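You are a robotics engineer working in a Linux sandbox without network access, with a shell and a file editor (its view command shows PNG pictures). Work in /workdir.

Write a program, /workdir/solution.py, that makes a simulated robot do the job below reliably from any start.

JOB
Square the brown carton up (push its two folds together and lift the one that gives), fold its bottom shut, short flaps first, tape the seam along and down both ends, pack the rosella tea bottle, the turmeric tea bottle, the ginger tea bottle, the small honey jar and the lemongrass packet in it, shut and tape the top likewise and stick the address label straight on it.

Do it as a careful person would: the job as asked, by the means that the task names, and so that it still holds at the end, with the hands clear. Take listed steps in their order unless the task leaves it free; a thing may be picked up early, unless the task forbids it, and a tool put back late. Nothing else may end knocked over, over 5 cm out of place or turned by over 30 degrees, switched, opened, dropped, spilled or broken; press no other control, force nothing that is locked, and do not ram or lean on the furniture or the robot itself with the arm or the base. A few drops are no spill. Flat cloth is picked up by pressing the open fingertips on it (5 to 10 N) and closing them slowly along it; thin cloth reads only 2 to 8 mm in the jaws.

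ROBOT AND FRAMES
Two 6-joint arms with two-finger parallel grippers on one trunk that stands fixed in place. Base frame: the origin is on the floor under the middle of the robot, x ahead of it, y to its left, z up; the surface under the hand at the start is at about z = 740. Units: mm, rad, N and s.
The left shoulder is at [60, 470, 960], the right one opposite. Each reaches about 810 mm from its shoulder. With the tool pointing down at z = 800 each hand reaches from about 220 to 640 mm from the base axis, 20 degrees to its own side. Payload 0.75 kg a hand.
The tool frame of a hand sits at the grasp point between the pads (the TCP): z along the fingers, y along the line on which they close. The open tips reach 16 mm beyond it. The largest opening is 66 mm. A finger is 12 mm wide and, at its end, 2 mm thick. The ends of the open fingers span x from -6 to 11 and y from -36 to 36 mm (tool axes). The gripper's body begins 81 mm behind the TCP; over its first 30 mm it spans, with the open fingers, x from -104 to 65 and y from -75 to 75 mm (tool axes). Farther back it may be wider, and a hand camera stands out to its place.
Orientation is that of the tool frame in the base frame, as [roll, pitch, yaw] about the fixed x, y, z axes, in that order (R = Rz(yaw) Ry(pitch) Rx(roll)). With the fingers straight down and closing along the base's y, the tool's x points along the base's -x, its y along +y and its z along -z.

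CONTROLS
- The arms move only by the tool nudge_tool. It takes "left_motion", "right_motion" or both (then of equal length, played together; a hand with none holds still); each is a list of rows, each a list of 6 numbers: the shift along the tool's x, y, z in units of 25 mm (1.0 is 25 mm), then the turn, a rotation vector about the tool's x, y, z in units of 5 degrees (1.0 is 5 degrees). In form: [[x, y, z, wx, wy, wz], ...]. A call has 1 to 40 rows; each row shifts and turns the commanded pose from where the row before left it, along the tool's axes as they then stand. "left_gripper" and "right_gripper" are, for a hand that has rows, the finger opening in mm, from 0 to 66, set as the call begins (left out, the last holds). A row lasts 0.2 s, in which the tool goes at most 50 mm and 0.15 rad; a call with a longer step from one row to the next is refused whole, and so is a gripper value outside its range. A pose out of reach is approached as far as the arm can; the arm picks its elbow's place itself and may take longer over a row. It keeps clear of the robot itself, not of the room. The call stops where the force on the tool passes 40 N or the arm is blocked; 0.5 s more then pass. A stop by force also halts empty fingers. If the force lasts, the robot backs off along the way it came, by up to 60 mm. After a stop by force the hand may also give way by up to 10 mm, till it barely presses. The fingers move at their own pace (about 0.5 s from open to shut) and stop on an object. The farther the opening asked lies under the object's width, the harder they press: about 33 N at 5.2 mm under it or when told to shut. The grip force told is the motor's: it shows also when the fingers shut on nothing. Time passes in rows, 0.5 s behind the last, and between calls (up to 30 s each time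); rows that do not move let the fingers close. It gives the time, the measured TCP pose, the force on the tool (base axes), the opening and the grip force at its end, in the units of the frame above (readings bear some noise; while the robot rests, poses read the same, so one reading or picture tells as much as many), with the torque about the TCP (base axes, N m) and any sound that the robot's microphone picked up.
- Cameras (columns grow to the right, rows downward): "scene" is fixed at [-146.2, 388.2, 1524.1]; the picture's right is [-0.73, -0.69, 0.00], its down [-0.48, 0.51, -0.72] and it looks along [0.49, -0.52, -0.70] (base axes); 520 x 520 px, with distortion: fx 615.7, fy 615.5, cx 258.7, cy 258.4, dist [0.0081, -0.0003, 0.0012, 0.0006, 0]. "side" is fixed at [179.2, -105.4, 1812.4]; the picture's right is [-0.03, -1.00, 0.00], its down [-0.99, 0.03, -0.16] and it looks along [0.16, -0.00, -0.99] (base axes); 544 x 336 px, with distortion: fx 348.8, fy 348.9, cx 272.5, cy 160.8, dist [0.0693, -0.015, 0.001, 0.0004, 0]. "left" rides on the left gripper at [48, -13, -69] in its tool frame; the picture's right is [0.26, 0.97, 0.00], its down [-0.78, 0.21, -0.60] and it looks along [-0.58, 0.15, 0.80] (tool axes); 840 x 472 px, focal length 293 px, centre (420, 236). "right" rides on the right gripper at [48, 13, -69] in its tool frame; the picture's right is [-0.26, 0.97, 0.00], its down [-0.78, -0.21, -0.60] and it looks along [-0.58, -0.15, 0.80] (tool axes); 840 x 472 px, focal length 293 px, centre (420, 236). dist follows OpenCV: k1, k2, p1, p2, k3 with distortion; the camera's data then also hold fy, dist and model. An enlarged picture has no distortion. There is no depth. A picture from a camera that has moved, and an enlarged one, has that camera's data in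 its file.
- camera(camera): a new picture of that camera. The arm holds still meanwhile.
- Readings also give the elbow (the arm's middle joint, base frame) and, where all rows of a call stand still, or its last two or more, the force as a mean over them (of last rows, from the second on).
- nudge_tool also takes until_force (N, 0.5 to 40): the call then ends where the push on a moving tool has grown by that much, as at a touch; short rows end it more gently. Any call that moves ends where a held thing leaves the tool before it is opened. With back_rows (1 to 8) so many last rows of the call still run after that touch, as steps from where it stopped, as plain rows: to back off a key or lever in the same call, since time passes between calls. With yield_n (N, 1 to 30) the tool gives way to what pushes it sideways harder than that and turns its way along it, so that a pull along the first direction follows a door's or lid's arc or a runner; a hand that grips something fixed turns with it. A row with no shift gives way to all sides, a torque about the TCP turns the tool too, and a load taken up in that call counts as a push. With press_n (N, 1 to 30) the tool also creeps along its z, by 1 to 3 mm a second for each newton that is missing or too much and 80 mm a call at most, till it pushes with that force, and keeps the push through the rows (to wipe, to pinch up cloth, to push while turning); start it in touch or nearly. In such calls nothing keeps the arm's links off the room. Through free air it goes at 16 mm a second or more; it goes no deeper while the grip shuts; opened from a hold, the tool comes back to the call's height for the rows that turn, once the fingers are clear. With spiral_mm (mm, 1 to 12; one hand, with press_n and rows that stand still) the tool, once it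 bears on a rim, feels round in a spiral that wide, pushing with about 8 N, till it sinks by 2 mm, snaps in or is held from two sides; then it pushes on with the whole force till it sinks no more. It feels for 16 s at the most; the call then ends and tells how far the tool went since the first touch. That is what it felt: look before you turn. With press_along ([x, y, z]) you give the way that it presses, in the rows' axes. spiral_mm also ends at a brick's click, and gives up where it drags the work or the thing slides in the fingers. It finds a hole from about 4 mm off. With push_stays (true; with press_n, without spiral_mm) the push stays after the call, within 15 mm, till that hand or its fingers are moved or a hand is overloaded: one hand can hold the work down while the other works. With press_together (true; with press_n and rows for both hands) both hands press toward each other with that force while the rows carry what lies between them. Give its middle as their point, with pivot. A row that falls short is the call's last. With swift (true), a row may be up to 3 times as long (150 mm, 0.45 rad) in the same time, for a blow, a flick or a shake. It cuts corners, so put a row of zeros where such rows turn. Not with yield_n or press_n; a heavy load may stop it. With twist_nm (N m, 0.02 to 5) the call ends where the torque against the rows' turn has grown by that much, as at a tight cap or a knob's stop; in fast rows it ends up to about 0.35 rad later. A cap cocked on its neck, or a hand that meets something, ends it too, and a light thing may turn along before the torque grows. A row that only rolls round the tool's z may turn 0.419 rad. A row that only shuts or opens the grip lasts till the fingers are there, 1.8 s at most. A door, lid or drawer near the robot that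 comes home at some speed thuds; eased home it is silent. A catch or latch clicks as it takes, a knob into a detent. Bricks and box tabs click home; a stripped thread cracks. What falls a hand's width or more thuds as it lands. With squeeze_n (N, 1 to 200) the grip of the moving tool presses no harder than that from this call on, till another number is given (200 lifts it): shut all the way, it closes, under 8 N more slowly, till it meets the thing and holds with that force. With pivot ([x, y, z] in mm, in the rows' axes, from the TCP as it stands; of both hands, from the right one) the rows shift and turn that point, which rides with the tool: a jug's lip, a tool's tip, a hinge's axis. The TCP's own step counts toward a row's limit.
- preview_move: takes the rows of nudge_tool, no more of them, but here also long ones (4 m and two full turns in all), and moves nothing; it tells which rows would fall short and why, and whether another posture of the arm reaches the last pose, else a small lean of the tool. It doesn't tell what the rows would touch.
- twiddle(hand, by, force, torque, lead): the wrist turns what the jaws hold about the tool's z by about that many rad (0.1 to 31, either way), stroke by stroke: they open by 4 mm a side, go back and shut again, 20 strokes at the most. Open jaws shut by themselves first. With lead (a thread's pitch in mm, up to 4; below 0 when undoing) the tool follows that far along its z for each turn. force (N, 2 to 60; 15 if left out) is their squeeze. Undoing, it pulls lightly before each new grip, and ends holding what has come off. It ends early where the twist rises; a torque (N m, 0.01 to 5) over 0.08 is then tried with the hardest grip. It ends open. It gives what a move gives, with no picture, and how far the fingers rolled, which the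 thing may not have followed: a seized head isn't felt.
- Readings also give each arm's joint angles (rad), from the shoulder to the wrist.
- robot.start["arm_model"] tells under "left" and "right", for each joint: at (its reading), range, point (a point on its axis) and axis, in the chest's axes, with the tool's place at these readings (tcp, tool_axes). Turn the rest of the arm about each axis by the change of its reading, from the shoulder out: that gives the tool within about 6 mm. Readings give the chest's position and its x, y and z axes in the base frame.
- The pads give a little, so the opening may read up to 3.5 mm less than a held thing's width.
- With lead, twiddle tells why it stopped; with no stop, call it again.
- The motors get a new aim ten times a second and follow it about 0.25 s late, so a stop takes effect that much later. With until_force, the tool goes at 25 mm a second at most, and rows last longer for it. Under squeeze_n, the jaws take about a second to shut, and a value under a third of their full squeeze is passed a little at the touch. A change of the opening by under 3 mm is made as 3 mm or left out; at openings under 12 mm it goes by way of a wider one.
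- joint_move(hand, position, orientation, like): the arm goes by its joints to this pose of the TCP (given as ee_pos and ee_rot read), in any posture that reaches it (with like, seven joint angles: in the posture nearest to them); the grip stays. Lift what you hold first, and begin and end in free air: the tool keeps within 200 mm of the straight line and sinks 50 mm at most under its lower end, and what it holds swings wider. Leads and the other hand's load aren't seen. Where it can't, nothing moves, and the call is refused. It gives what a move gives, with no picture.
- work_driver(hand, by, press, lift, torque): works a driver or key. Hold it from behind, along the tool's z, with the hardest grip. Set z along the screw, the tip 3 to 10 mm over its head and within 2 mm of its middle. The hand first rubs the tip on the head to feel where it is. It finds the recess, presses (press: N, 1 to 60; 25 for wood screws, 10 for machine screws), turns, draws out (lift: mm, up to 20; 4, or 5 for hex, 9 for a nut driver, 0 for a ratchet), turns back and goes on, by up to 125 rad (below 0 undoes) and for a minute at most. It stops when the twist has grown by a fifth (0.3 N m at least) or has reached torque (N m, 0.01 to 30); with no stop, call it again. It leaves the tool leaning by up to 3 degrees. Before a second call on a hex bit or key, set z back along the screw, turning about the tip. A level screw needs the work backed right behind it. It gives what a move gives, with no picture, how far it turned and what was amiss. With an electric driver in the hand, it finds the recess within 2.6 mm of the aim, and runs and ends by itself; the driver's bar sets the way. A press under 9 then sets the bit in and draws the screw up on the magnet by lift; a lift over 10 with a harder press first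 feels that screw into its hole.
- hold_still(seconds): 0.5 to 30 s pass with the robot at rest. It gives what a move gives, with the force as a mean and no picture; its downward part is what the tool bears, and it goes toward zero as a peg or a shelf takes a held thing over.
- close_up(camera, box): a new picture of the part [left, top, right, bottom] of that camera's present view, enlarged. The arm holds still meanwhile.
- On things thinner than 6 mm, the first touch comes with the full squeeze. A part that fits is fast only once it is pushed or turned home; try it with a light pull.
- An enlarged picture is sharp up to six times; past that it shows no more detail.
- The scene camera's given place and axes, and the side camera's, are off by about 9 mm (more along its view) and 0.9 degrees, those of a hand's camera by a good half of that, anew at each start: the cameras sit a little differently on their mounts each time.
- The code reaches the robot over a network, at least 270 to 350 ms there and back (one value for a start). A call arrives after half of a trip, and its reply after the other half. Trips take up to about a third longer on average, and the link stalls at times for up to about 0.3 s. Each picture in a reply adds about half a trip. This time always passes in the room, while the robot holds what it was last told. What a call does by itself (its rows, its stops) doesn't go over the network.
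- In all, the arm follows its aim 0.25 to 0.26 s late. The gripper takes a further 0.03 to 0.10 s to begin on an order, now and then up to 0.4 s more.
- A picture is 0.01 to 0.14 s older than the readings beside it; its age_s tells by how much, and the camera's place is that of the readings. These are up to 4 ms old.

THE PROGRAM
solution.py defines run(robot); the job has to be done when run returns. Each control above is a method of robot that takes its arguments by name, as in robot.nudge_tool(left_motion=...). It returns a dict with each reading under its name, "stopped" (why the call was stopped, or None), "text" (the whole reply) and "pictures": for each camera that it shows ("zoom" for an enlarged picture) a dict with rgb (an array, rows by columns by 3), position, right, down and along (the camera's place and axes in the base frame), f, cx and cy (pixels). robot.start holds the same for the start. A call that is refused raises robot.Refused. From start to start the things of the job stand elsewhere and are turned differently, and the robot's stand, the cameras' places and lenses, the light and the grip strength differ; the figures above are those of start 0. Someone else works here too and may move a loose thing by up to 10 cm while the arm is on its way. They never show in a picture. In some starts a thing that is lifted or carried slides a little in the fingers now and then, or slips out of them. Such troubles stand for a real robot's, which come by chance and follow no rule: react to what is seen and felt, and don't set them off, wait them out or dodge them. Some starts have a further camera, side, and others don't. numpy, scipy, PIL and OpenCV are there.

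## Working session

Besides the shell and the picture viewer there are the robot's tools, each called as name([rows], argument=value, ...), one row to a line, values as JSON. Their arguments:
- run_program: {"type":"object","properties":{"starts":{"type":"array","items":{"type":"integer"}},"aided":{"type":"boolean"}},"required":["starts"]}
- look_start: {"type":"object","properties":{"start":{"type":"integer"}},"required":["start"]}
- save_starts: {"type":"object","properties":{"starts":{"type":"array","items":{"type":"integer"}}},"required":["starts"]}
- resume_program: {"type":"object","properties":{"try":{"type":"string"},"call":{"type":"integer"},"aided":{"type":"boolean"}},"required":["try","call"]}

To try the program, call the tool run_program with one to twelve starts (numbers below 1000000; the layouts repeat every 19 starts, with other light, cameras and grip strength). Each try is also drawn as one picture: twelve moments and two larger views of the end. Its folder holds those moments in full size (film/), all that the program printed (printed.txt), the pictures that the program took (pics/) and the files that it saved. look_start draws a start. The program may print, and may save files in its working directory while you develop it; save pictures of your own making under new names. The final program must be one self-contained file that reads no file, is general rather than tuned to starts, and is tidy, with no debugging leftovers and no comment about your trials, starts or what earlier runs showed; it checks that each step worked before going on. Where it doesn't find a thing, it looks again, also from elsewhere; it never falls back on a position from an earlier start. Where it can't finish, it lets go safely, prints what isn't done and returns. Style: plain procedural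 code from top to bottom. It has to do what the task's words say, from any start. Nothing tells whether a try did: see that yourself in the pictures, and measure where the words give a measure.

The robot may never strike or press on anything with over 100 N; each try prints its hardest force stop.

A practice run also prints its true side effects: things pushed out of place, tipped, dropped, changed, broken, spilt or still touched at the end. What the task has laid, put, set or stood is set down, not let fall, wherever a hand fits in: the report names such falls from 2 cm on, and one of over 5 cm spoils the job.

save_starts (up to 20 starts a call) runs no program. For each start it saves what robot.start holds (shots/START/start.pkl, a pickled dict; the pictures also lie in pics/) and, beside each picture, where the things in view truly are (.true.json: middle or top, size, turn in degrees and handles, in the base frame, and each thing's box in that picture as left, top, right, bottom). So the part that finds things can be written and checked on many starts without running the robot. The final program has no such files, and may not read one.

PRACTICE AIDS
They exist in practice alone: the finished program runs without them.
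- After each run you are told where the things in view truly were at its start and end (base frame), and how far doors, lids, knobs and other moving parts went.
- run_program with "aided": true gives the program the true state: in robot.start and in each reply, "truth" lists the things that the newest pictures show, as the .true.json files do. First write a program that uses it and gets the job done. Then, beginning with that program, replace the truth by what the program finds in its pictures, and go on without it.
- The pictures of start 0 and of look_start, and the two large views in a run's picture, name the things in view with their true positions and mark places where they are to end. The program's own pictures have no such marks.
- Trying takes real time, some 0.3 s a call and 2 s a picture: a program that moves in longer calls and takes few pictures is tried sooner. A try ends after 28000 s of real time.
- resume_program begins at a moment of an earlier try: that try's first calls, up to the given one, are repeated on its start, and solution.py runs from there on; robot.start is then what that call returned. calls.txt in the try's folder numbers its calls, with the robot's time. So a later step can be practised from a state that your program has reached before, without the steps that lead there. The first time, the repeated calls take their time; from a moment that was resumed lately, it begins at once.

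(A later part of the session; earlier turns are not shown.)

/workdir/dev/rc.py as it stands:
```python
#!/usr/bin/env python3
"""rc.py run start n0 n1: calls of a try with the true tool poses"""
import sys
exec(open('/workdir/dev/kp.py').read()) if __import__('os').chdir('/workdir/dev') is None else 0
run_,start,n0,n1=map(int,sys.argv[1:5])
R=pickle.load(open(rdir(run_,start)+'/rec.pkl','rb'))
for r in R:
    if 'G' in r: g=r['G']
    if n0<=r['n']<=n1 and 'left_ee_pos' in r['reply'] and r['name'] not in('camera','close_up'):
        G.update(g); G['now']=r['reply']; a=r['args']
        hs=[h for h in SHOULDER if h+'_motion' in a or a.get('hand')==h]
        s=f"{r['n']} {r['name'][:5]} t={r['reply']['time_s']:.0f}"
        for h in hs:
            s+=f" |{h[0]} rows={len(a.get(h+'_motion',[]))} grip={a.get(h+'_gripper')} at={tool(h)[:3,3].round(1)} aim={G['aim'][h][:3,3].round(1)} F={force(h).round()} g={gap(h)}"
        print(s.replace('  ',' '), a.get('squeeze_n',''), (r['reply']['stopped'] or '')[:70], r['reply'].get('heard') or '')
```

```bash
cd /workdir/dev; cat lib.py; cat dbg.py tail.py
```

```text
import math
import numpy as np
import cv2
from scipy.spatial.transform import Rotation as Rot

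TABLE = 740.0
X, Y, Z = np.eye(3)
rad = math.radians
deg = math.degrees
G = {"cmd": {}, "aim": {}, "way": {}, "push": {}, "load": {"left": None, "right": None}, "now": None, "robot": None,
     "point": {"left": np.zeros(3), "right": np.zeros(3)},
     "wood": {}, "room": {}, "fixed": {}, "goods": {}, "packed": {},
     "zero": {"left": np.zeros(6), "right": np.zeros(6)},
     "mount": {camera: np.zeros(6) for camera in ("left", "right", "scene", "side")}}
SHOULDER = {"left": np.array([60.0, 470.0, 960.0]), "right": np.array([60.0, -470.0, 960.0])}


class Trouble(Exception):
    pass


def unit(v):
    v = np.asarray(v, float)
    return v / np.linalg.norm(v)


def rotv(axis, angle):
    return Rot.from_rotvec(unit(axis) * angle).as_matrix()


def pose(p, R=None):
    T = np.eye(4)
    T[:3, 3] = p
    if R is not None:
        T[:3, :3] = R
    return T


def at(T, p):
    return np.asarray(p, float) @ T[:3, :3].T + T[:3, 3]


def raised(T, height):
    return shifted(T, Z * height)


def inv(T):
    return pose(-T[:3, :3].T @ T[:3, 3], T[:3, :3].T)


def shifted(T, d):
    return pose(T[:3, 3] + np.asarray(d, float), T[:3, :3])


def axes(z, x):
    """Tool axes with the fingers along z and the camera's side toward x."""
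    z = unit(z)
    x = unit(np.asarray(x, float) - np.dot(x, z) * z)
    return np.column_stack([x, np.cross(z, x), z])


def down(heading, lean=0.0):
    """Fingers down, the back of the hand toward heading, the tips leaning that way."""
    h = np.array([math.cos(heading), math.sin(heading), 0.0])
    return axes(-Z * math.cos(lean) + h * math.sin(lean), -h * math.cos(lean) - Z * math.sin(lean))


def blend(A, B, t):
    w = Rot.from_matrix(A[:3, :3].T @ B[:3, :3]).as_rotvec()
    return pose(A[:3, 3] + t * (B[:3, 3] - A[:3, 3]), A[:3, :3] @ Rot.from_rotvec(w * t).as_matrix())


def turn_between(A, B):
    return Rot.from_matrix(A[:3, :3].T @ B[:3, :3]).magnitude()


def Rx(a):
    c, s = math.cos(a), math.sin(a)
    return np.array([[1, 0, 0], [0, c, -s], [0, s, c]])


def Ry(a):
    c, s = math.cos(a), math.sin(a)
    return np.array([[c, 0, s], [0, 1, 0], [-s, 0, c]])


def Rz(a):
    c, s = math.cos(a), math.sin(a)
    return np.array([[c, -s, 0], [s, c, 0], [0, 0, 1]])


UPPER, FORE, HAND, BEND = 305.9, 300.0, 199.7, 0.1974
LIMITS = np.array([[-3.054, 3.054], [-1.815, 1.221], [0.2, 3.106], [-3.054, 3.054], [-1.832, 2.199], [-3.054, 3.054]])
STIFFNESS = np.array([67.0, 200.0, 240.0, 80.0, 140.0, 10.0])
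TOOL = np.array([[0, 0, 1], [0, 1, 0], [-1, 0, 0]], float)


def fk(hand, q):
    """Tool pose, elbow and wrist for the six joint angles."""
    s = -1 if hand == "left" else 1
    R = Rz(s * q[0])
    elbow = SHOULDER[hand] + R @ Ry(q[1] + BEND) @ Z * UPPER
    R = R @ Ry(q[1] + q[2] - math.pi / 2)
    wrist = elbow + R @ X * FORE
    R = R @ Rx(s * q[3]) @ Ry(q[4]) @ Rx(s * q[5])
    return pose(wrist + R @ X * HAND, R @ TOOL), elbow, wrist


def ik(hand, T, flip=False):
    """Joint angles (elbow up) for a tool pose, or None where the wrist cannot get there."""
    s = -1 if hand == "left" else 1
    w = T[:3, 3] - T[:3, 2] * HAND - SHOULDER[hand]
    d = np.linalg.norm(w)
    if not 60 < d < UPPER + FORE:
        return None
    heading = math.atan2(w[1], w[0])
    up = math.atan2(math.hypot(w[0], w[1]), w[2]) - math.acos((UPPER ** 2 + d * d - FORE ** 2) / (2 * UPPER * d))
    q1 = up - BEND
    q2 = math.pi - math.acos((UPPER ** 2 + FORE ** 2 - d * d) / (2 * UPPER * FORE)) + BEND
    M = (Rz(heading) @ Ry(q1 + q2 - math.pi / 2)).T @ T[:3, :3] @ TOOL.T
    k = -1 if flip else 1
    q4 = k * math.acos(np.clip(M[0, 0], -1, 1))
    q3 = math.atan2(k * M[1, 0], -k * M[2, 0])
    q5 = math.atan2(k * M[0, 1], k * M[0, 2])
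    return np.array([s * heading, q1, q2, s * q3, q4, s * q5])


def within(q, margin):
    return (q > LIMITS[:, 0] + margin).all() and (q < LIMITS[:, 1] - margin).all()


def follow(hand, poses, q, margin=0.02):
    """The joints along a path from q on, or None if it leaves their range or makes the wrist jump."""
    out = []
    for T in poses:
        options = [a for a in (ik(hand, T), ik(hand, T, True)) if a is not None]
        if not options:
            return None
        new = min(options, key=lambda a: np.abs(a - q).sum())
        if np.abs(new - q).max() > 1.2 or not within(new - G["zero"][hand], margin):
            G["why"] = (len(out), q.round(2).tolist(), new.round(2).tolist())
            return None
        q = new
        out.append(q)
    return np.array(out)


def read_joints(hand):
    return np.delete(np.array(G["now"][hand + "_joint angles"]), 2)


def read_tool(hand):
    now = G["now"]
    return pose(now[hand + "_ee_pos"], Rot.from_euler("xyz", now[hand + "_ee_rot"]).as_matrix())


def joints(hand):
    return read_joints(hand) + G["zero"][hand]


def tool(hand):
    """Where the tool truly is: its reading, corrected by the joints' zeros."""
    return fk(hand, joints(hand))[0] @ inv(fk(hand, read_joints(hand))[0]) @ read_tool(hand)


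def force(hand):
    return np.array(G["now"][hand + "_contact_force"])


def gap(hand):
    return G["now"][hand + "_finger_gap"]


def call(name, **args):
    try:
        reply = getattr(G["robot"], name)(**args)
    except G["robot"].Refused as why:
        raise Trouble(f"a call was refused ({why})")
    if "left_ee_pos" in reply:
        G["now"] = reply
    G["last"] = reply
    return reply


def jacobian(hand, q, point=(0, 0, 0)):
    """How a point that rides with the tool shifts (mm) and turns for each joint's turn."""
    T = fk(hand, q)[0]
    moved = [fk(hand, q + 1e-5 * e)[0] for e in np.eye(6)]
    return np.array([np.r_[at(M, point) - at(T, point), Rot.from_matrix(M[:3, :3] @ T[:3, :3].T).as_rotvec()] for M in moved]).T / 1e-5


def lag(hand, q, way):
    """How far the joints rest off their command, by sag and friction, after turning that way (-1 to 1)."""
    T, elbow, wrist = fk(hand, q)
    turn = q[0] * (-1 if hand == "left" else 1)
    e, w, t = ((p - SHOULDER[hand]) @ [math.cos(turn), math.sin(turn), 0] for p in (elbow, wrist, T[:3, 3]))
    upper, fore = (0.5 * e + w + 0.3 * t) / 1.8, (w + 0.4 * t) / 1.4 - e
    sag = np.array([0, 52e-6 * upper, 24e-6 * fore, 0, 0, 0])
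    friction = np.array([0.0025, 38e-6 * abs(upper), 24e-6 * abs(fore), 0.002, 0.0035, 0.001])
    return sag - friction * way


def give(hand, q, push):
    """The joints' lead that makes the tool push with that force (N), its load's weight borne."""
    torque = jacobian(hand, q, G["point"][hand])[:3].T @ push if np.any(push) else np.zeros(6)
    if G["load"][hand]:
        weight, point = G["load"][hand]
        torque += jacobian(hand, q, point)[2] * weight
    return torque / 1000 / STIFFNESS


def count(a, b, step, turn):
    return max(1, math.ceil(np.linalg.norm(b[:3, 3] - a[:3, 3]) / step), math.ceil(turn_between(a, b) / turn))


def rows(start, poses):
    out = []
    for T in poses:
        D = inv(start) @ T
        out.append([float(v) for v in np.r_[D[:3, 3] / 25, Rot.from_matrix(D[:3, :3]).as_rotvec() / rad(5)]])
        start = T
    return out


def per_hand(value, hand, default=None):
    return value.get(hand, default) if isinstance(value, dict) else default if value is None else value


def move(left=None, right=None, step=25.0, turn=0.11, grip=None, push=None, rest=0, **options):
    """Straight moves through the given poses; two hands' lists are played side by side.

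    The commands lead the poses by the joints' sag and friction and by what the push at the end takes."""
    goals = {h: g if isinstance(g, list) else [g] for h, g in (("left", left), ("right", right)) if g is not None}
    poses = {h: [G["aim"][h]] for h in goals}
    for i in range(max(len(g) for g in goals.values())):
        ends = {h: (poses[h][-1], g[min(i, len(g) - 1)]) for h, g in goals.items()}
        n = max(count(a, b, step, turn) for a, b in ends.values())
        for h, (a, b) in ends.items():
            poses[h] += [blend(a, b, (k + 1) / n) for k in range(n)]
    plan = {}
    for h in goals:
        qs = follow(h, poses[h] + [poses[h][-1]] * rest, joints(h))
        if qs is None:
            raise Trouble(f"the {h} hand cannot reach {np.round(poses[h][-1][:3, 3])}")
        way, before, after = G["way"][h], G["push"][h], np.array(per_hand(push, h, np.zeros(3)), float)
        plan[h] = []
        for k in range(1, len(qs)):
            way = np.clip(way + (qs[k] - qs[k - 1]) / 0.001, -1, 1)
            now = before + (after - before) * min(1, k / min(3, len(qs) - 1))
            q = qs[k] - lag(h, qs[k], way) + give(h, qs[k], now) - G["zero"][h]
            plan[h].append((fk(h, q)[0], fk(h, qs[k])[0], way, now))
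    for i in range(0, len(plan[h]), 40):
        args = dict(options)
        for h in plan:
            args[h + "_motion"] = rows(G["cmd"][h], [p[0] for p in plan[h][i:i + 40]])
            if per_hand(grip, h) is not None:
                args[h + "_gripper"] = float(per_hand(grip, h))
        reply = call("nudge_tool", **args)
        stopped = reply["stopped"] or next((k for k in reply if "out of reach" in k), None)
        if stopped:
            forget()
            raise Trouble(f"a move was stopped ({stopped})")
        for h in plan:
            G["cmd"][h], G["aim"][h], G["way"][h], G["push"][h] = plan[h][i:i + 40][-1]


def forget():
    """After a stop the commands are those under which the hands rest where they are."""
    for h in SHOULDER:
        q, still = joints(h), np.zeros(6)
        G["cmd"][h] = fk(h, q - lag(h, q, still) + give(h, q, np.zeros(3)) - G["zero"][h])[0]
        G["aim"][h], G["way"][h], G["push"][h] = tool(h), still, np.zeros(3)


def mv(hand, goal, **options):
    move(**{hand: goal}, **options)


def rel(hand, shift, **options):
    mv(hand, shifted(G["aim"][hand], shift), **options)


def between(hand, A, B, n=10):
    """Poses from A to B with the joints turning evenly."""
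    a, b = ik(hand, A), ik(hand, B)
    return [A, B] if a is None or b is None else [fk(hand, q)[0] for q in np.linspace(a, b, n + 1)]


def settle(hand, T, mask=(1, 1, 1), tolerance=1.0):
    """Go to a pose and correct the aim by the readings; returns the aim's offset."""
    offset = np.zeros(3)
    for _ in range(3):
        mv(hand, shifted(T, offset), step=6)
        miss = (T[:3, 3] - tool(hand)[:3, 3]) * mask
        if np.abs(miss).max() < tolerance:
            break
        offset += miss
    return offset


def swing(hand, goal):
    """Turn the joints to these angles; this also ties the arm's command to a known pose."""
    way = np.clip((goal - joints(hand)) / 0.005, -1, 1)
    q = goal - lag(hand, goal, way) + give(hand, goal, np.zeros(3)) - G["zero"][hand]
    T, C = fk(hand, goal)[0], fk(hand, q)[0]
    reply = call("joint_move", hand=hand, position=[float(v) for v in C[:3, 3]],
                 orientation=[float(v) for v in Rot.from_matrix(C[:3, :3]).as_euler("xyz")],
                 like=[float(v) for v in np.insert(q, 2, 0)])
    if reply["stopped"]:
        forget()
        raise Trouble(f"a move was stopped ({reply['stopped']})")
    G["cmd"][hand], G["aim"][hand], G["way"][hand], G["push"][hand] = C, T, way, np.zeros(3)


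def begin(robot):
    G["robot"] = robot
    G["now"] = G["last"] = robot.start
    if "left_ee_pos" not in robot.start:
        call("hold_still", seconds=0.5)
    forget()


import time, pickle, json, builtins, copy
_log = open("log.txt", "w")
np.set_printoptions(precision=1, suppress=True, linewidth=220)
def note(*a):
    builtins.print(*[round(float(x), 2) if isinstance(x, (float, np.floating)) else x for x in a], file=_log, flush=True)
def show_frame(T): return f"({T[0,3]:.0f},{T[1,3]:.0f},{deg(math.atan2(-T[0,1],T[1,1])):.0f})"
REC, KEPT, TRUTH = [], [], {}
G["n"] = 0
def state():
    return copy.deepcopy({k: ({c: {a: b for a, b in w.items() if a not in ("rgb", "truth")} for c, w in v.items()} if k == "fixed" else v) for k, v in G.items() if k not in ("robot", "now", "last")})
_call = call
def call(name, **args):
    if REC and name not in ("camera", "close_up") or REC and REC[-1]["name"] not in ("camera", "close_up"): REC[-1]["G"] = state()
    r = _call(name, **args)
    G["n"] += 1
    REC.append({"name": name, "args": args, "n": G["n"], "reply": {k: v for k, v in r.items() if k not in ("pictures", "text")}})
    for t in r.get("truth", []): TRUTH[t["name"]] = dict(t, n=G["n"])
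    return r
_picture = picture
def picture(camera, box=None):
    v = _picture(camera, box); v["file"] = f"{G['n']:03d}_{'zoom' if box else camera}"; return v
def truth(name=None, age=0):
    F, d = G.get("frame", np.eye(4)), {}
    for n, t in TRUTH.items():
        if t["n"] < G["n"] - age: continue
        d[n] = t = dict(t)
        for k in ("centre", "top"):
            if t.get(k) is not None and np.ndim(t[k]) == 1: t[k] = at(F, t[k]).round(1)
        if t.get("yaw") is not None: t["yaw"] = round(t["yaw"] + deg(math.atan2(F[1, 0], F[0, 0])), 1)
    return d if name is None else d.get(name) or next((t for n, t in d.items() if n.endswith(name)), None)
def keep(tag, views):
    KEPT.append({"tag": tag, "n": G["n"], "views": [{k: v for k, v in w.items() if k != "rgb"} for w in views], "G": state(), "truth": truth(age=6)})
def st(tag="", hands=("left", "right")):
    s = f"{tag} #{G['n']} t={G['now']['time_s']:.0f}"
    for h in hands:
        T = tool(h); s += f" |{h[0]} {T[:3,3].round().astype(int)} e={(T[:3,3]-G['aim'][h][:3,3]).round().astype(int)} F={force(h).round().astype(int)} g={gap(h):.1f}"
    if G["now"].get("heard"): s += f" <{G['now']['heard']}>"
    note(s)
def cs(tag=""):
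    d = truth(); s = "   " + tag; c = d.get("brown carton")
    if c: s += f" C={np.array(c['centre']).astype(int)} {c['yaw']:g}/{c['tilt']}"
    for n, t in sorted(d.items()):
        if t.get("now") and abs(t["now"]) > 2 and "back wall" not in n and "carton" in n:
            w = n.split()[2:]; s += " " + w[0][0] + w[1][0] + f"={t['now']:.0f}"
    note(s)
def _goods(age): return {n: t for n, t in truth(age=age).items() if n.endswith(("bottle", "jar", "packet"))}
def fit_frame():
    if not TRUTH: return
    mine = np.array([T[:2, 3] for T in G["goods"].values()] + [G["label"][:2, 3]])
    a = np.array([t["centre"][:2] for n, t in truth(age=99).items() if n.endswith(("bottle", "jar", "packet", "address label"))], float)
    b = mine[np.linalg.norm(mine - a[:, None], axis=2).argmin(1)]; A, B = a - a.mean(0), b - b.mean(0)
    t = math.atan2((A[:, 0] * B[:, 1] - A[:, 1] * B[:, 0]).sum(), (A * B).sum()); G["frame"] = pose([*b.mean(0), 0], Rz(t)) @ pose([*-a.mean(0), 0])
    g = truth("tape gun", 99)
    note("frame", round(deg(t), 1), b.mean(0) - a.mean(0), "resid", np.linalg.norm(at(G["frame"], np.c_[a, 0 * a[:, 0]])[:, :2] - b, axis=1).max(), {k: int(v) for k, v in G["table"].items()}, "gun", g and (g["centre"][:2] - G["gun"][:2, 3], round(g["yaw"] - deg(heading_of(G["gun"])), 1)))
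    audit_carton("flat", 99)
def audit_goods(recent=False):
    mine = np.array([T[:2, 3] for T in G["goods"].values()]).reshape(-1, 2); out = []
    for n, t in _goods(6).items():
        d = np.linalg.norm(mine - t["centre"][:2], axis=1).min() if len(mine) else 99
        if d > 2.5 or t.get("tilt", 0) > 3:
            if "carton" in G and np.abs(at(inv(G["carton"]["B"]), t["centre"])[:2]).max() < 110 and abs(at(inv(G["carton"]["B"]), t["centre"])[0]) < 78: continue
            out.append(f"{n.split()[0]} {t['centre'].round()} tilt {t.get('tilt')} off {d:.0f}")
    if out: note("   GOODS OFF", *out)
def audit_carton(tag, age=6):
    d = truth(age=age); c = d.get("brown carton")
    if tag == "flat":
        if c: note("   flat off", G["flat"][:2, 3] - c["centre"][:2], round(deg(heading_of(G["flat"])) - c["yaw"] - 90, 1))
        return
    k = G["carton"]; B = k["B"]; s = f"{tag} #{G['n']} {show_frame(B)} shear {k['shear']:.0f} flaps {np.round(k['flaps']).astype(int)}"
    if c:
        g = lambda n: (d.get("brown carton " + n) or {}).get("now")
        th = g("left wall") or g("right wall") or 90; side = 1 if k["depth"] > 200 else -1
        root = at(B, [-76.8 * side * math.cos(rad(k["shear"])), -76.8 * side * math.sin(rad(k["shear"])), -65.5])
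        w = "bottom" if side > 0 else "top"
        s += f" | off {root - c['centre']} yaw {deg(wrapped(math.atan2(-B[0,1],B[1,1]) - rad(c['yaw'] + 90), math.pi)):.1f} th {th:.0f} {[g(n + ' ' + w + ' flap') for n in (('back', 'front') if side > 0 else ('front', 'back')) + (('left', 'right') if side > 0 else ('left', 'right'))]}"
    note(s)
def true_gun(age):
    g = truth("tape gun", age)
    if not g: return None
    d = unit(g["centre"] - at(G.get("frame", np.eye(4)), g["handles"][0])); z = unit(np.cross(d, -tool("right")[:3, 1]))
    return pose(g["centre"], np.column_stack([d, np.cross(z, d), z]) @ Rz(-math.atan2(17, 103.4)))
def audit_gun(K):
    T = true_gun(4)
    if T is not None: note("     gun off: centre", at(inv(T), K[:3, 3]), "roller", at(inv(T) @ K, ROLLER) - ROLLER)
def audit_roller(station, push, heard):
    B = G["carton"]["B"]; s = f"roll #{G['n']} {np.round(station).astype(int)} {np.round(push, 1)} fk {at(inv(B) @ tool('right'), G['point']['right']).round().astype(int)} {heard if heard != 'None' else ''}"
    if G.get("spy"):
        call("camera", camera="right"); T = true_gun(0); c = truth("brown carton")
        if T is not None: s += f" true {at(inv(B) @ T, ROLLER).round().astype(int)}"
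        if c: s += f" C {at(inv(B), c['centre'])[:2].round().astype(int)}"
    note(s)
def spy():
    if G.get("spy"): call("camera", camera="side" if "side" in G["fixed"] else "scene")
    cs()
def _near(kind, p, age=4):
    ts = [t for n, t in _goods(age).items() if n.endswith(kind)]
    return min(ts, key=lambda t: np.linalg.norm(t["centre"] - p)) if ts else None
def audit_held(name, T0, T):
    c = [0, 0, kind_of(name)["height"] / 2]; t = _near(name.split()[0], at(T, c))
    if t: note("     held off: before", at(inv(T0), t["centre"]) - c, "after", at(inv(T), t["centre"]) - c, "tilt", t.get("tilt"), round(deg(math.acos(min(1, T0[2, 2]))), 1), round(deg(math.acos(min(1, T[2, 2]))), 1))
def audit_packed(name, T):
    c = [0, 0, kind_of(name)["height"] / 2]; t = _near(name.split()[0], at(T, c), 6)
    if t: note("     true", at(inv(G["carton"]["B"]), t["centre"]), "tilt", t.get("tilt"))
def audit_label(L):
    t = truth("address label", 6)
    if t: note("     label", at(inv(L), t["centre"]), "yaw", round(deg(wrapped(rad(t["yaw"] + 90) - heading_of(L), math.pi)), 1), "tilt", t.get("tilt"))


_run = run
def run(robot):
    for t in robot.start.get("truth", []): TRUTH[t["name"]] = dict(t, n=G["n"])
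    try:
        _run(robot)
    except Exception:
        import traceback
        note("CRASH", [l.strip()[:150] for l in traceback.format_exc().splitlines() if not set(l) <= set(" ~^") and 'File' not in l][3:], G.get("why"))
    note("END", G["n"], round(G["now"]["time_s"]))
    if REC: REC[-1]["G"] = state()
    pickle.dump(REC, open("rec.pkl", "wb")); pickle.dump(KEPT, open("kept.pkl", "wb"))
```

```bash
cd /workdir/dev; cat lg; ls ../runs 2>/dev/null | tail -5; ls ..; ./lg 76 3 8 8 | head -150
```

```text
#!/usr/bin/env python3
"""lg run start [step0 [step1]] [-g regex] [-v regex]: part of a try's log"""
import sys,glob,re
a=sys.argv[1:]; opt={}
for o in ('-g','-v'):
    if o in a: i=a.index(o); opt[o]=a[i+1]; del a[i:i+2]
ds=sorted(glob.glob(f'/workdir/runs/{int(a[0]):03d}_start{a[1]}')); s0=int(a[2]) if len(a)>2 else 0; s1=int(a[3]) if len(a)>3 else s0 if len(a)>2 else 99
for d in ds:
    step=s0 if len(a)<=2 else -1; print('##',d.split('/')[-1])
    for l in open(d+'/log.txt'):
        if l.startswith('=='): step=int(l.split()[1])
        if s0<=step<=s1 and ('-g' not in opt or re.search(opt['-g'],l)) and not('-v' in opt and re.search(opt['-v'],l)):
            l=re.sub(r'np\.float\d+\(([^)]*)\)',r'\1',re.sub(' +',' ',l.rstrip())).replace('[ ','[').replace(' ]',']').replace(' (the readings are from after the stop); the commanded pose is now the measured one','')
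            print(l[:230])
072_start14
073_start14
074_start14
075_start3
076_start3
__pycache__
dev
pics
runs
shots
solution.py
start0
## 076_start3
== 8 taping the top 903 1706
handle 0.98 [-3.6 -2.7]
gun gripped #910 t=1723 |r [415 -598 762] e=[-1 -2 -1] F=[0 -1 3] g=21.8
gauge [-0.5 5.2 0.6 0.6] 0.53
 gun off: centre [0.7 0.7 -0.5] roller [-0.6 -3. 1.7]
hold #924 t=1756 |l [304 -147 891] e=[-2 -1 -2] F=[1 -3 23] g=65.9
 C=[308 -233 807] 155.2/90 bt=90 ft=90 lt=90 rb=90 rt=90 rw=89
gauge [0.3 2.7 -0.4 0.5] 0.67
 gun off: centre [2.9 1.8 -1.4] roller [2.4 0.3 -0.3]
roll #929 [-124 -56 -24] [0 0] fk [-2 -128 -56]
roll #930 [-124 -56 -24] [6.5 0.] fk [1 -115 -54] rip
roll #931 [-124 4 -24] [6.5 0.] fk [4 -111 7]
roll #932 [-118 34 0] [0 0] fk [-1 -118 34]
gauge [1.8 6.7 -0.3 0.7] 0.65
 gun off: centre [2.8 2.5 -1.7] roller [1.8 -0.2 0.]
roll #936 [-101 13 0] [0 0] fk [0 -103 14]
roll #937 [-101 14 0] [1 -8] fk [-2 -101 12]
roll #938 [-101 12 0] [1 -8] fk [-5 -97 5]
roll #939 [-80 5 0] [1 -8] fk [-3 -82 5] snap, rip
roll #940 [-48 5 0] [1 -8] fk [0 -49 5] rip
hold #945 t=1797 |l [372 -112 891] e=[1 1 -4] F=[4 -4 20] g=0.0
 C=[308 -233 807] 155.2/90 bb=90 bt=90 ft=90 lt=90 lw=89 rt=90
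roll #946 [-10 5 0] [1 -8] fk [0 -9 5] rip
roll #947 [30 5 0] [1 -8] fk [-1 29 5] rip
roll #948 [70 5 0] [1 -8] fk [-1 70 5] rip, rip
roll #949 [100 5 0] [1 -8] fk [-2 100 5] rip
roll #950 [116 5 0] [1 -8] fk [-4 111 3]
roll #952 [138 18 60] [0 0] fk [-2 139 17]
gauge [0.5 0. 1.5 -2.3] 0.7
 gun off: centre [3. -1. -2.2] roller [0.9 -6.3 -4.4]
roll #956 [140 0 60] [0 0] fk [-1 140 2]
roll #957 [124 -14 60] [0 0] fk [-2 126 -14]
roll #958 [124 -14 60] [-6.5 0.] fk [-1 120 -9] rip
roll #959 [124 -57 60] [-6.5 0.] fk [13 127 -23]
TROUBLE the tape gun does not follow the carton
gauge [-0.3 -3. 0.5 0.3] 0.56
 gun off: centre [0.9 0.9 -1.1] roller [-0.5 -2.8 -0.2]
gun turned by 0
gun 0.66 0.65 (463,-555,27)
carton 0.43 #990 (340,-168,64) shear 2 flaps [52 70 90 89] | off [62.5 136. 5.5] yaw -1.1 th 89 [90.2, 90.3, 90.0, 90.0]
taped [1.0, 0.0, 0.5]
handle 0.97 [-5.4 -1.8]
gun gripped #997 t=1918 |r [419 -597 763] e=[0 -1 0] F=[1 0 2] g=21.8
gauge [-0.3 4.2 0.2 0.5] 0.52
 gun off: centre [0.6 1.1 -0.6] roller [-0.7 -2.4 2.]
hold #1011 t=1951 |l [303 -151 891] e=[-3 -2 -3] F=[0 -3 23] g=65.9
 C=[308 -233 807] 155.2/90 bt=90 ft=90 lt=90 rb=90 rt=90 rw=89
gauge [0.3 1.7 0.2 0.3] 0.66
 gun off: centre [2.5 1.4 -0.] roller [1.5 -1.2 2.]
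roll #1016 [-124 -56 -24] [0 0] fk [-4 -126 -56]
roll #1017 [-124 -56 -24] [6.5 0.] fk [2 -115 -55] rip
roll #1018 [-124 4 -24] [6.5 0.] fk [5 -101 13]
roll #1019 [-118 34 0] [0 0] fk [-1 -119 35]
gauge [2.3 1.5 0.6 0.5] 0.65
 gun off: centre [1.9 1.6 -1.3] roller [0.8 -1.4 -1.1]
roll #1023 [-101 13 0] [0 0] fk [-2 -103 13]
roll #1024 [-101 13 0] [1 -8] fk [-3 -102 11] snap, rip
roll #1025 [-101 11 0] [1 -8] fk [-1 -100 11]
roll #1026 [-80 11 0] [1 -8] fk [-1 -82 11] rip
roll #1027 [-48 11 0] [1 -8] fk [-1 -50 12] rip
hold #1032 t=1993 |l [375 -116 891] e=[2 2 -3] F=[-2 5 20] g=0.0
 C=[307 -233 807] 155.2/90 bb=90 bt=90 ft=90 lt=90 lw=89 rt=90
roll #1033 [-10 11 0] [1 -8] fk [-1 -11 12] rip
roll #1034 [30 12 0] [1 -8] fk [-1 31 12] rip
roll #1035 [70 12 0] [1 -8] fk [-1 71 12] rip, rip
roll #1036 [100 12 0] [1 -8] fk [-1 101 12] rip
roll #1037 [116 12 0] [1 -8] fk [-3 113 9]
roll #1039 [138 18 60] [0 0] fk [-2 138 17]
gauge [1.7 5.2 -0.2 -1.2] 0.71
 gun off: centre [2.3 0.2 -1.7] roller [0.9 -3.5 -1.9]
roll #1043 [140 0 60] [0 0] fk [-1 139 1]
roll #1044 [124 -14 60] [0 0] fk [-2 128 -16]
roll #1045 [124 -14 60] [-6.5 0.] fk [-1 119 -10] rip
roll #1046 [124 -57 60] [-6.5 0.] fk [-3 116 -50] rip
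roll #1047 [124 -57 48] [-6 0] fk [-3 112 -52]
roll #1048 [124 -57 40] [-6 0] fk [-2 112 -54] snap
gauge [3.1 -0.2 0.8 -2.7] 0.51
 gun off: centre [2. 1. -0.4] roller [1.4 -0.6 1.5]
gun turned by 0
gun 0.66 0.65 (459,-556,26)
carton 0.43 #1079 (340,-168,64) shear 2 flaps [52 70 89 89] | off [63.3 135.7 5.5] yaw -1.0 th 89 [90.2, 90.3, 90.0, 90.0]
taped [1.0, 0.0, 1.0]
handle 0.98 [-5.4 -1.8]
gun gripped #1086 t=2117 |r [414 -598 763] e=[0 -1 0] F=[-3 3 5] g=21.8
gauge [-0.5 5.7 0.2 0.6] 0.52
 gun off: centre [1.9 1.4 -0.3] roller [1.1 -0.8 2.]
hold #1100 t=2150 |l [303 -150 891] e=[-2 -1 -3] F=[0 2 22] g=65.9
 C=[307 -233 807] 155.2/90 bt=90 ft=90 lt=90 rb=90 rt=90 rw=89
gauge [0.1 0.9 -1. 0.3] 0.65
 gun off: centre [3. 1.5 -1.2] roller [2.2 -0.6 1.1]
roll #1105 [-124 -56 -24] [0 0] fk [-3 -126 -56]
roll #1106 [-124 -56 -24] [6.5 0.] fk [1 -115 -55] rip
roll #1107 [-124 4 -24] [6.5 0.] fk [7 -102 13] snap, rip
roll #1108 [-118 34 0] [0 0] fk [-2 -119 34]
gauge [1.7 1.2 1.1 0.3] 0.66
 gun off: centre [1.9 1.6 -1.] roller [0.6 -2. 0.8]
roll #1112 [-101 13 0] [0 0] fk [0 -102 13]
roll #1113 [-101 13 0] [1 -8] fk [-5 -98 7]
roll #1114 [-101 7 0] [1 -8] fk [1 -98 6]
roll #1115 [-80 6 0] [1 -8] fk [-1 -82 6] rip
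roll #1116 [-48 6 0] [1 -8] fk [-1 -52 7] rip
hold #1121 t=2191 |l [374 -116 891] e=[1 3 -4] F=[-4 8 19] g=0.0
 C=[307 -233 807] 155.2/90 bb=90 bt=90 ft=90 lt=90 lw=89 rt=90
roll #1122 [-10 6 0] [1 -8] fk [-1 -10 7] rip
roll #1123 [30 7 0] [1 -8] fk [-1 28 7] rip
roll #1124 [70 7 0] [1 -8] fk [0 69 7] rip
roll #1125 [100 7 0] [1 -8] fk [1 99 7] rip
roll #1126 [116 7 0] [1 -8] fk [-3 114 4]
roll #1128 [138 18 60] [0 0] fk [-2 139 15]
gauge [-0.3 0.7 -0.2 -1.1] 0.71
 gun off: centre [1.8 0.4 -0.9] roller [0.3 -3.7 0.4]
roll #1132 [140 0 60] [0 0] fk [-2 140 -1]
roll #1133 [124 -14 60] [0 0] fk [-1 128 -17]
roll #1134 [124 -14 60] [-6.5 0.] fk [0 122 -12] rip
roll #1135 [124 -57 60] [-6.5 0.] fk [-3 117 -53] rip
roll #1136 [124 -57 48] [-6 0] fk [-2 113 -54]
roll #1137 [124 -57 40] [-6 0] fk [-3 113 -54] snap
gauge [3.1 -1.1 0.4 -3.1] 0.5
 gun off: centre [0.6 0.8 0.1] roller [-0.3 -1.6 3.3]
gun turned by 0
gun 0.65 0.65 (462,-557,27)
carton 0.43 #1168 (341,-169,64) shear 3 flaps [52 70 91 88] | off [63.4 135.6 5.5] yaw -1.2 th 89 [90.2, 90.3, 90.0, 90.0]
taped [1.0, 0.0, 1.0]
handle 0.97 [-2.7 -0.9]
gun gripped #1175 t=2316 |r [418 -600 763] e=[0 -2 0] F=[0 -1 3] g=21.8
gauge [-0.7 6.9 -0.1 0.7] 0.52
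 gun off: centre [1.6 1.5 -1.3] roller [0.8 -0.8 0.3]
hold #1189 t=2349 |l [304 -152 891] e=[-2 -2 -3] F=[1 -7 23] g=65.9
 C=[307 -233 807] 155.2/90 bt=90 ft=90 lt=90 rb=90 rt=90 rw=89
gauge [0.9 1.2 0.1 0.3] 0.66
 gun off: centre [2.5 1.8 -1.5] roller [2.1 0.7 -1.6]
roll #1194 [-124 -56 -24] [0 0] fk [-3 -125 -57]
roll #1195 [-124 -56 -24] [6.5 0.] fk [2 -115 -55] rip
roll #1196 [-124 4 -24] [6.5 0.] fk [4 -97 14]
TROUBLE the tape gun does not follow the carton
gauge [2. 0.5 0.9 0.1] 0.53
 gun off: centre [2.1 1.6 -1.2] roller [0.8 -1.7 -0.7]
gun turned by 0
gun 0.65 0.65 (463,-557,27)
carton 0.43 #1227 (339,-169,64) shear 2 flaps [51 70 88 88] | off [62.4 135.4 5.5] yaw -0.9 th 89 [90.3, 90.3, 90.0, 90.0]
taped [1.0, 0.0, 1.0]
handle 0.97 [-5.4 -1.7]
gun gripped #1234 t=2443 |r [418 -599 762] e=[-1 0 -1] F=[0 0 2] g=21.8
gauge [-0.5 5.6 0.4 0.7] 0.52
 gun off: centre [0.8 1.2 -1.] roller [-0.6 -2.3 0.2]
hold #1248 t=2476 |l [302 -151 891] e=[-3 -1 -3] F=[-1 1 25] g=65.9
 C=[307 -233 807] 155.2/90 bt=90 ft=90 lt=90 rb=90 rt=90 rw=89
gauge [0.5 1.4 -0.2 0.] 0.66
 gun off: centre [1.6 1.9 -0.9] roller [0.9 -0. 0.]
```

```bash
cd /workdir/dev; ./lg 71 3 4 4 | head -24; ./lg 71 12 4 4 | head -40; ls ../runs | tr '\n' ' '; ./rc.py 76 3 927 933
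```

```text
## 071_start3
== 4 taping the bottom 328 647
handle 0.97 [-2.7 -0.9]
gun gripped #335 t=664 |r [425 -599 763] e=[0 0 0] F=[4 0 7] g=21.8
gauge [-0.3 5.6 -0.1 0.4] 0.58
 gun off: centre [1.6 1.5 -1.1] roller [0.5 -1.4 0.2]
hold #350 t=700 |l [306 -153 965] e=[1 -2 2] F=[2 -9 26] g=65.9
 C=[311 -237 881] -20.8/90 bb=90 fb=90 lb=90 lw=87 rb=97 rw=87
gauge [0.3 1.3 -0.1 0.7] 0.65
 gun off: centre [2.5 1.8 -0.6] roller [1.7 -0.6 0.8]
roll #355 [-124 -56 -24] [0 0] fk [-4 -128 -57]
roll #356 [-124 -56 -24] [6.5 0.] fk [2 -116 -55] rip
roll #357 [-124 4 -24] [6.5 0.] fk [2 -112 9] rip
roll #358 [-118 34 0] [0 0] fk [-2 -119 34] rip
gauge [2.2 2.5 0. 0.2] 0.68
 gun off: centre [2.5 2.2 -2.5] roller [1.4 -0.7 -2.1]
roll #362 [-101 13 0] [0 0] fk [-2 -102 13]
roll #363 [-101 13 0] [1 -8] fk [-3 -99 12]
roll #364 [-101 12 0] [1 -8] fk [-1 -98 10]
roll #365 [-80 10 0] [1 -8] fk [-2 -82 10] rip
roll #366 [-48 10 0] [1 -8] fk [-2 -49 10] rip
hold #371 t=742 |l [370 -115 965] e=[0 -2 2] F=[0 1 22] g=0.0
 C=[310 -239 881] -20.8/90 bb=90 fb=90 lb=91 lw=87 rb=97 rw=87
roll #372 [-10 10 0] [1 -8] fk [-1 -11 10] rip
## 071_start12
== 4 taping the bottom 315 643
handle 0.94 [-6.3 0.1]
gun gripped #323 t=662 |r [464 -530 764] e=[1 -1 1] F=[2 -1 6] g=21.8
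gauge [-1.3 3.3 3.4 1.1] 0.57
 gun off: centre [-4.2 -4. -0.3] roller [-4.3 -4.1 2.]
hold #338 t=700 |l [298 -152 966] e=[1 -2 4] F=[0 4 26] g=65.7
 C=[309 -238 881] -16.9/90 bb=90 fb=90 lb=96 lw=87 rb=97 rw=87
gauge [0.8 0.6 0.7 0.2] 0.64
 gun off: centre [-1. -2. 0.2] roller [-0.7 -0.9 1.7]
roll #343 [-124 -56 -24] [0 0] fk [-3 -129 -59]
roll #344 [-124 -56 -24] [6.5 0.] fk [0 -122 -56] rip
roll #345 [-124 4 -24] [6.5 0.] fk [0 -117 4] rip
roll #346 [-118 34 0] [0 0] fk [-1 -118 33]
gauge [1.7 1.5 2.6 0.7] 0.58
 gun off: centre [-2.3 -2.3 0.9] roller [-2.4 -2.4 0.7]
roll #350 [-101 13 0] [0 0] fk [-2 -102 14]
roll #351 [-101 14 0] [1 -8] fk [-2 -100 14] rip
roll #352 [-101 14 0] [1 -8] fk [-2 -100 14]
roll #353 [-80 14 0] [1 -8] fk [-1 -80 14] rip
roll #354 [-48 14 0] [1 -8] fk [-1 -49 14] rip
hold #359 t=742 |l [360 -110 967] e=[1 -1 4] F=[-1 1 21] g=0.0
 C=[308 -240 881] -16.9/90 bb=90 fb=90 lb=96 lw=88 rb=97 rw=88
roll #360 [-10 14 0] [1 -8] fk [-1 -10 13] rip
roll #361 [30 13 0] [1 -8] fk [-1 31 13] rip
roll #362 [70 13 0] [1 -8] fk [-1 70 13] rip
roll #363 [100 13 0] [1 -8] fk [-2 102 13] rip
roll #364 [116 13 0] [1 -8] fk [-4 114 9]
roll #366 [138 18 60] [0 0] fk [-4 138 16]
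gauge [2.6 5.8 -2.7 -1.6] 0.76
 gun off: centre [-1.3 -2.4 -3.8] roller [-2.1 -4.5 -4.2]
roll #370 [140 0 60] [0 0] fk [-2 140 -1]
roll #371 [124 -14 60] [0 0] fk [-3 126 -18]
roll #372 [124 -14 60] [-6.5 0.] fk [-1 122 -12] rip
roll #373 [124 -57 60] [-6.5 0.] fk [-3 116 -52] rip
roll #374 [124 -57 48] [-6 0] fk [-3 114 -54]
roll #375 [124 -57 40] [-6 0] fk [-4 114 -54] snap
gauge [1.8 -1.6 0.5 -1.7] 0.58
 gun off: centre [-2.9 -3.5 -0.4] roller [-3.1 -3.8 3.4]
gun turned by 0
002_start1 003_start1 004_start3 005_start14 006_start14 007_start14 008_start14 009_start14 010_start14 011_start14 012_start14 013_start14 014_start14 014_start6 015_start14 015_start6 017_start14 017_start33 017_start6 018_start14 018_start33 018_start6 019_start14 019_start33 019_start6 020_start14 020_start6 021_start14 021_start33 022_start14 022_start33 023_start14 023_start33 024_start14 025_start14 025_start33 025_start52 026_start14 026_start33 026_start52 026_start71 027_start14 027_start33 027_start52 027_start71 028_start14 029_start14 030_start14 031_start14 032_start0 032_start19 032_start38 033_start10 033_start14 033_start19 033_start5 034_start14 035_start14 036_start14 037_start14 038_start14 039_start14 040_start14 041_start14 042_start14 043_start14 044_start14 045_start14 046_start14 047_start14 048_start14 049_start14 050_start14 051_start14 052_start14 053_start14 054_start14 055_start14 056_start14 057_start14 058_start14 059_start14 060_start14 061_start14 062_start14 063_start14 064_start14 065_start12 065_start3 066_start3 067_start3 068_start3 069_start3 070_start12 070_start14 070_start3 070_start7 071_start12 071_start14 071_start3 071_start7 072_start14 073_start14 074_start14 075_start3 076_start3 929 nudge t=1763 |l rows=6 grip=None at=[ 303.6 -147.9 890.9] aim=[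 305.5 -146.  893.3] F=[ 0. -4. 21.] g=65.9 |r rows=6 grip=None at=[ 562.4 -259.9 998.2] aim=[ 560.6 -257.8 997.8] F=[15. 1. -5.] g=21.8   
930 nudge t=1765 |l rows=4 grip=None at=[ 322.2 -140.4 890.7] aim=[ 305.5 -146.  893.3] F=[ 2. -7. 19.] g=65.9 |r rows=4 grip=None at=[ 556.4 -252.3 997.7] aim=[ 560.6 -257.8 997.8] F=[16. -2. -5.] g=22.6   rip
931 nudge t=1769 |l rows=13 grip=None at=[ 322.2 -140.3 890.7] aim=[ 305.5 -146.  893.3] F=[ 1. -6. 20.] g=65.9 |r rows=13 grip=None at=[ 556. -249.8 1057.6] aim=[ 560.6 -257.8 1057.8] F=[ 6. -1. -8.] g=22.9   
932 nudge t=1776 |l rows=31 grip=None at=[ 305.4 -147.3 890.6] aim=[ 305.5 -146.  893.3] F=[ 2. -6. 22.] g=65.9 |r rows=31 grip=None at=[ 481.5 -222.7 1118.8] aim=[ 481. -221.6 1119.3] F=[11. 2. -2.] g=21.8   
```

```bash
cd /workdir/dev; cat e39.py mkres.py t8.py t14.py build.sh; cat s6.py
```

```text
def run(robot):
    begin(robot); fold_short_flaps()
#!/usr/bin/env python3
"""mkres.py run start call -> res.py holding the program's state after that call of that try"""
import sys,pickle,base64,glob,zlib
run,start,n=map(int,sys.argv[1:4])
d=glob.glob(f'/workdir/runs/{run:03d}_start{start}')[0]
R=pickle.load(open(d+'/rec.pkl','rb'))
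total=len(open(d+'/calls.txt').read().strip().splitlines())
i=next(k for k,r in enumerate(R) if r['n']==n)
print(d,'calls',total,'last n',R[-1]['n'],R[i]['name'],'-> resume at call',n+total-R[-1]['n'])
assert 'G' in R[i], [r['n'] for r in R[max(0,i-5):i+6] if 'G' in r]
now=next((r['reply'] for r in R[i::-1] if 'left_ee_pos' in r['reply']),None)
tr={t['name']:dict(t,n=r['n']) for r in R[:i+1] for t in r['reply'].get('truth',[])}
open('/workdir/dev/res.py','w').write(f'''
def begin(robot):
    import base64,zlib
    g,now,tr=pickle.loads(zlib.decompress(base64.b64decode({base64.b64encode(zlib.compress(pickle.dumps((R[i]['G'],now,tr))))!r})))
    G.update(g); G["robot"]=robot; G["last"]=robot.start; G["now"]=robot.start if "left_ee_pos" in robot.start else now
    TRUTH.update(tr); G["n"]={n+total-R[-1]['n']}
''')
import sys
from off import *
run=sys.argv[1]
R=pickle.load(open(f'../runs/{run}_start14/rec.pkl','rb'))
B=pose([335.4,-126,947],Rz(rad(57.9)))
for r in R:
    rp=r['reply']
    if 'left_ee_pos' in rp: G['now']=rp; heard=rp.get('heard')
    if 'G' in r: G.update(r['G'])
    g=[t for t in rp.get('truth',[]) if t['name']=='blue tape gun']
    if g and r['name']=='camera' and r['args']['camera']=='right':
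        g=g[0]; F=G['frame']; c=at(F,g['centre']); h=at(F,g['handles'][0]); T=tool('right')
        d=unit(c-h); y=-T[:3,1]; z=unit(np.cross(d,y)); y=np.cross(z,d)
        K=pose(c,np.column_stack([d,y,z])@Rz(-math.atan2(17,88.5))); Kb=inv(B)@K; D=inv(K)@T
        print('roller',at(Kb,[141.5,-50.5,0]).round(1),'fk',at(inv(B)@T,G['point']['right']).round(1),'psi %.1f'%deg(math.atan2(-Kb[1,0],-Kb[2,0])),'rock %.1f'%deg(math.asin(D[0,1])),'beta %.1f'%deg(math.atan2(-D[2,2],D[0,2])),'side %.1f'%deg(math.asin(Kb[0,0])),'yaw %.1f'%deg(math.asin(Kb[1,2])),D[:3,3].round(1),G['now']['right_finger_gap'],heard)
import pickle,sys,glob
run,start,a,b=map(int,sys.argv[1:5])
R=pickle.load(open(glob.glob(f'/workdir/runs/{run:03d}_start{start}')[0]+'/rec.pkl','rb'))
for r in R:
    if a<=r['n']<=b and r['reply'].get('truth'):
        s=''
        for t in r['reply']['truth']:
            if any(t['name'].endswith(w) for w in sys.argv[5:]): s+=f" {t['name'].split()[0]} {[round(x) for x in t['centre']]} y{t.get('yaw')} t{t.get('tilt')}"
        print(r['n'],r['name'],r['args'].get('camera',''),s)
#!/bin/sh
# usage: build.sh [res.py] exp.py  -> solution.py (dev build)
cd /workdir/dev; cat lib.py cam.py cal.py see.py room.py find.py s[0-9].py dbg.py "$@" tail.py > ../solution.py; python3 -m py_compile ../solution.py


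def on_label(L, x, z, slope, askew, side):
    """The left hand, its jaws one over the other, with the fingertips at a point of a label's frame."""
    return L @ tip_at([x, 0, z], Ry(rad(slope)) @ Rz(rad(askew)) @ axes(X, side * Y), (2, 0, 15))


def label_place():
    """The frame of the label as it is to lie: along the seam, in the middle of a long flap."""
    return G["carton"]["B"] @ pose([-35, 0, 2.5], Rz(-math.pi / 2))


def peel_path(L, *hold):
    return [on_label(L, x - 43, z, *hold) for x, z in ((-30, 80), (-30, 0), (0, 0), (-5, 8), (-15, 25), (-35, 55), (-60, 90), (-60, 190))]


def laying_path(L, *hold):
    """The held end swings down about the free end, which sticks first; then the fingers slip off it."""
    arc = [(57 - math.sqrt(99.5 ** 2 - min(z, 62) ** 2), z) for z in (125, 78, 60, 45, 30, 18, 10)]
    return [on_label(L, x, z, 22, *hold) for x, z in arc + [(-41.8 - back, 12) for back in (10, 20, 35, 60)]]


def label_plan():
    """The slope, the angle askew and the camera's side with which the left hand has the most room for the label."""
    solids, best = obstacles("table", "label"), (-2000, None)
    for askew in (0, -15, 15, -30, 30):
        for side in (1, -1):
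            room = room_for("left", laying_path(label_place(), askew, side), 0, solids) + 12
            for slope in (20, 30, 40):
                free = min(12, room, room_for("left", peel_path(G["label"], slope, askew, side), 24, solids) + 8)
                best = max(best, (free - abs(askew) / 15 - slope / 10, (slope, askew, side)), key=lambda b: b[0])
    note("label plan", round(best[0], 1), best[1])  #D
    return best[1]


def take_label(*hold):
    """Pinch the label's free end and peel it off its feeder."""
    path = peel_path(G["label"], *hold)
    go("left", path[0], 24)
    mv("left", raised(path[1], 10), step=15)
    offset = settle("left", path[1])
    mv("left", shifted(path[2], offset), step=4)
    rel("left", [0, 0, 0], grip=0, rest=5, squeeze_n=200)
    st("label gripped", ["left"]); keep("label gripped", [picture("left")])  #D
    mv("left", [shifted(T, offset) for T in path[3:-1]], step=4)
    mv("left", path[-1], step=12)


def press_label(L, x):
    """Press the label down across its width with the right hand's open fingertips."""
    R = down(math.pi, rad(25))
    mv("right", [L @ tip_at([at(inv(L), G["aim"]["right"][:3, 3])[0], 0, 14], R), L @ tip_at([x, 0, 14], R)], step=8)
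    mv("right", L @ tip_at([x, 0, 1], R), step=4)
    mv("right", L @ tip_at([x, 0, 0], R), push=[0, 0, -8], rest=3)
    st(f"press {x}"); spy(); audit_label(L)  #D


def lay_label(*hold):
    L = label_place()
    path = laying_path(L, *hold)
    mv("left", between("left", G["aim"]["left"], path[0], 20), step=15)
    offset = settle("left", path[1])
    keep("hanging label", views_of(L[:3, 3], 150, ["left"])); audit_label(L)  #D
    path = [shifted(T, offset) for T in path]
    mv("left", path[2:7], step=4)
    go("right", L @ tip_at([45, 0, 50], down(math.pi, rad(25))), 44)
    press_label(L, 38)
    press_label(L, 0)
    set_grip("left", 12)
    mv("left", path[7:], step=3)
    rel("left", [-20, 60, 70])
    press_label(L, -38)
    rel("right", [0, 0, 0], rest=2)
    rel("right", [0, 0, 60], step=10)


def stick_label():
    rest()
    G["label"] = sought(find_label, "label", views_of(G["label"][:3, 3], 200))
    hold = label_plan()
    take_label(*hold)
    keep("label taken", views_of(tool("left")[:3, 3], 200, ["left"]))  #D
    lay_label(*hold[1:])
    rest("left")
    views = look_at_carton(10)
    keep("labelled", views); audit_label(label_place())  #D
    rest()


def let_go():
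    """Lower whatever a hand still holds till it rests on something, open and draw back."""
    for hand in SHOULDER:
        try:
            forget()
            while 1 < gap(hand) < 55 and G["now"][hand + "_grasp_force"] > 3 and (tool(hand) - G["aim"][hand])[2, 3] < 5:
                rel(hand, [0, 0, -8], step=4)
            G["load"][hand] = None
            set_grip(hand, 66, squeeze_n=200)
            withdraw(hand)
            rest(hand)
        except Trouble as why:
            print(f"The {hand} hand stays where it is: {why}.")


STEPS = [("finding the things", survey), ("squaring the carton up", square_up), ("standing it up", stand_up),
         ("folding the bottom", fold_flaps), ("taping the bottom", tape_seam), ("turning it over", turn_over), ("packing", pack),
         ("folding the top", fold_flaps), ("taping the top", tape_seam), ("sticking the label on", stick_label)]


def run(robot):
    begin(robot)
    for i, (name, step) in enumerate(STEPS):
        if i < G.get("step", 0) or i > G.get("until", 99): continue  #D
        G["step"] = i; note("==", i, name, G["n"], round(G["now"]["time_s"]))  #D
        try:
            step()
        except Trouble as why:
            note("FAILED", why, G.get("why")); raise  #D
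            print(f"Stopped because {why}. Not done: {', '.join(name for name, _ in STEPS[i:])}.")
            return let_go()
    print("The carton is packed, taped and labelled.")
```

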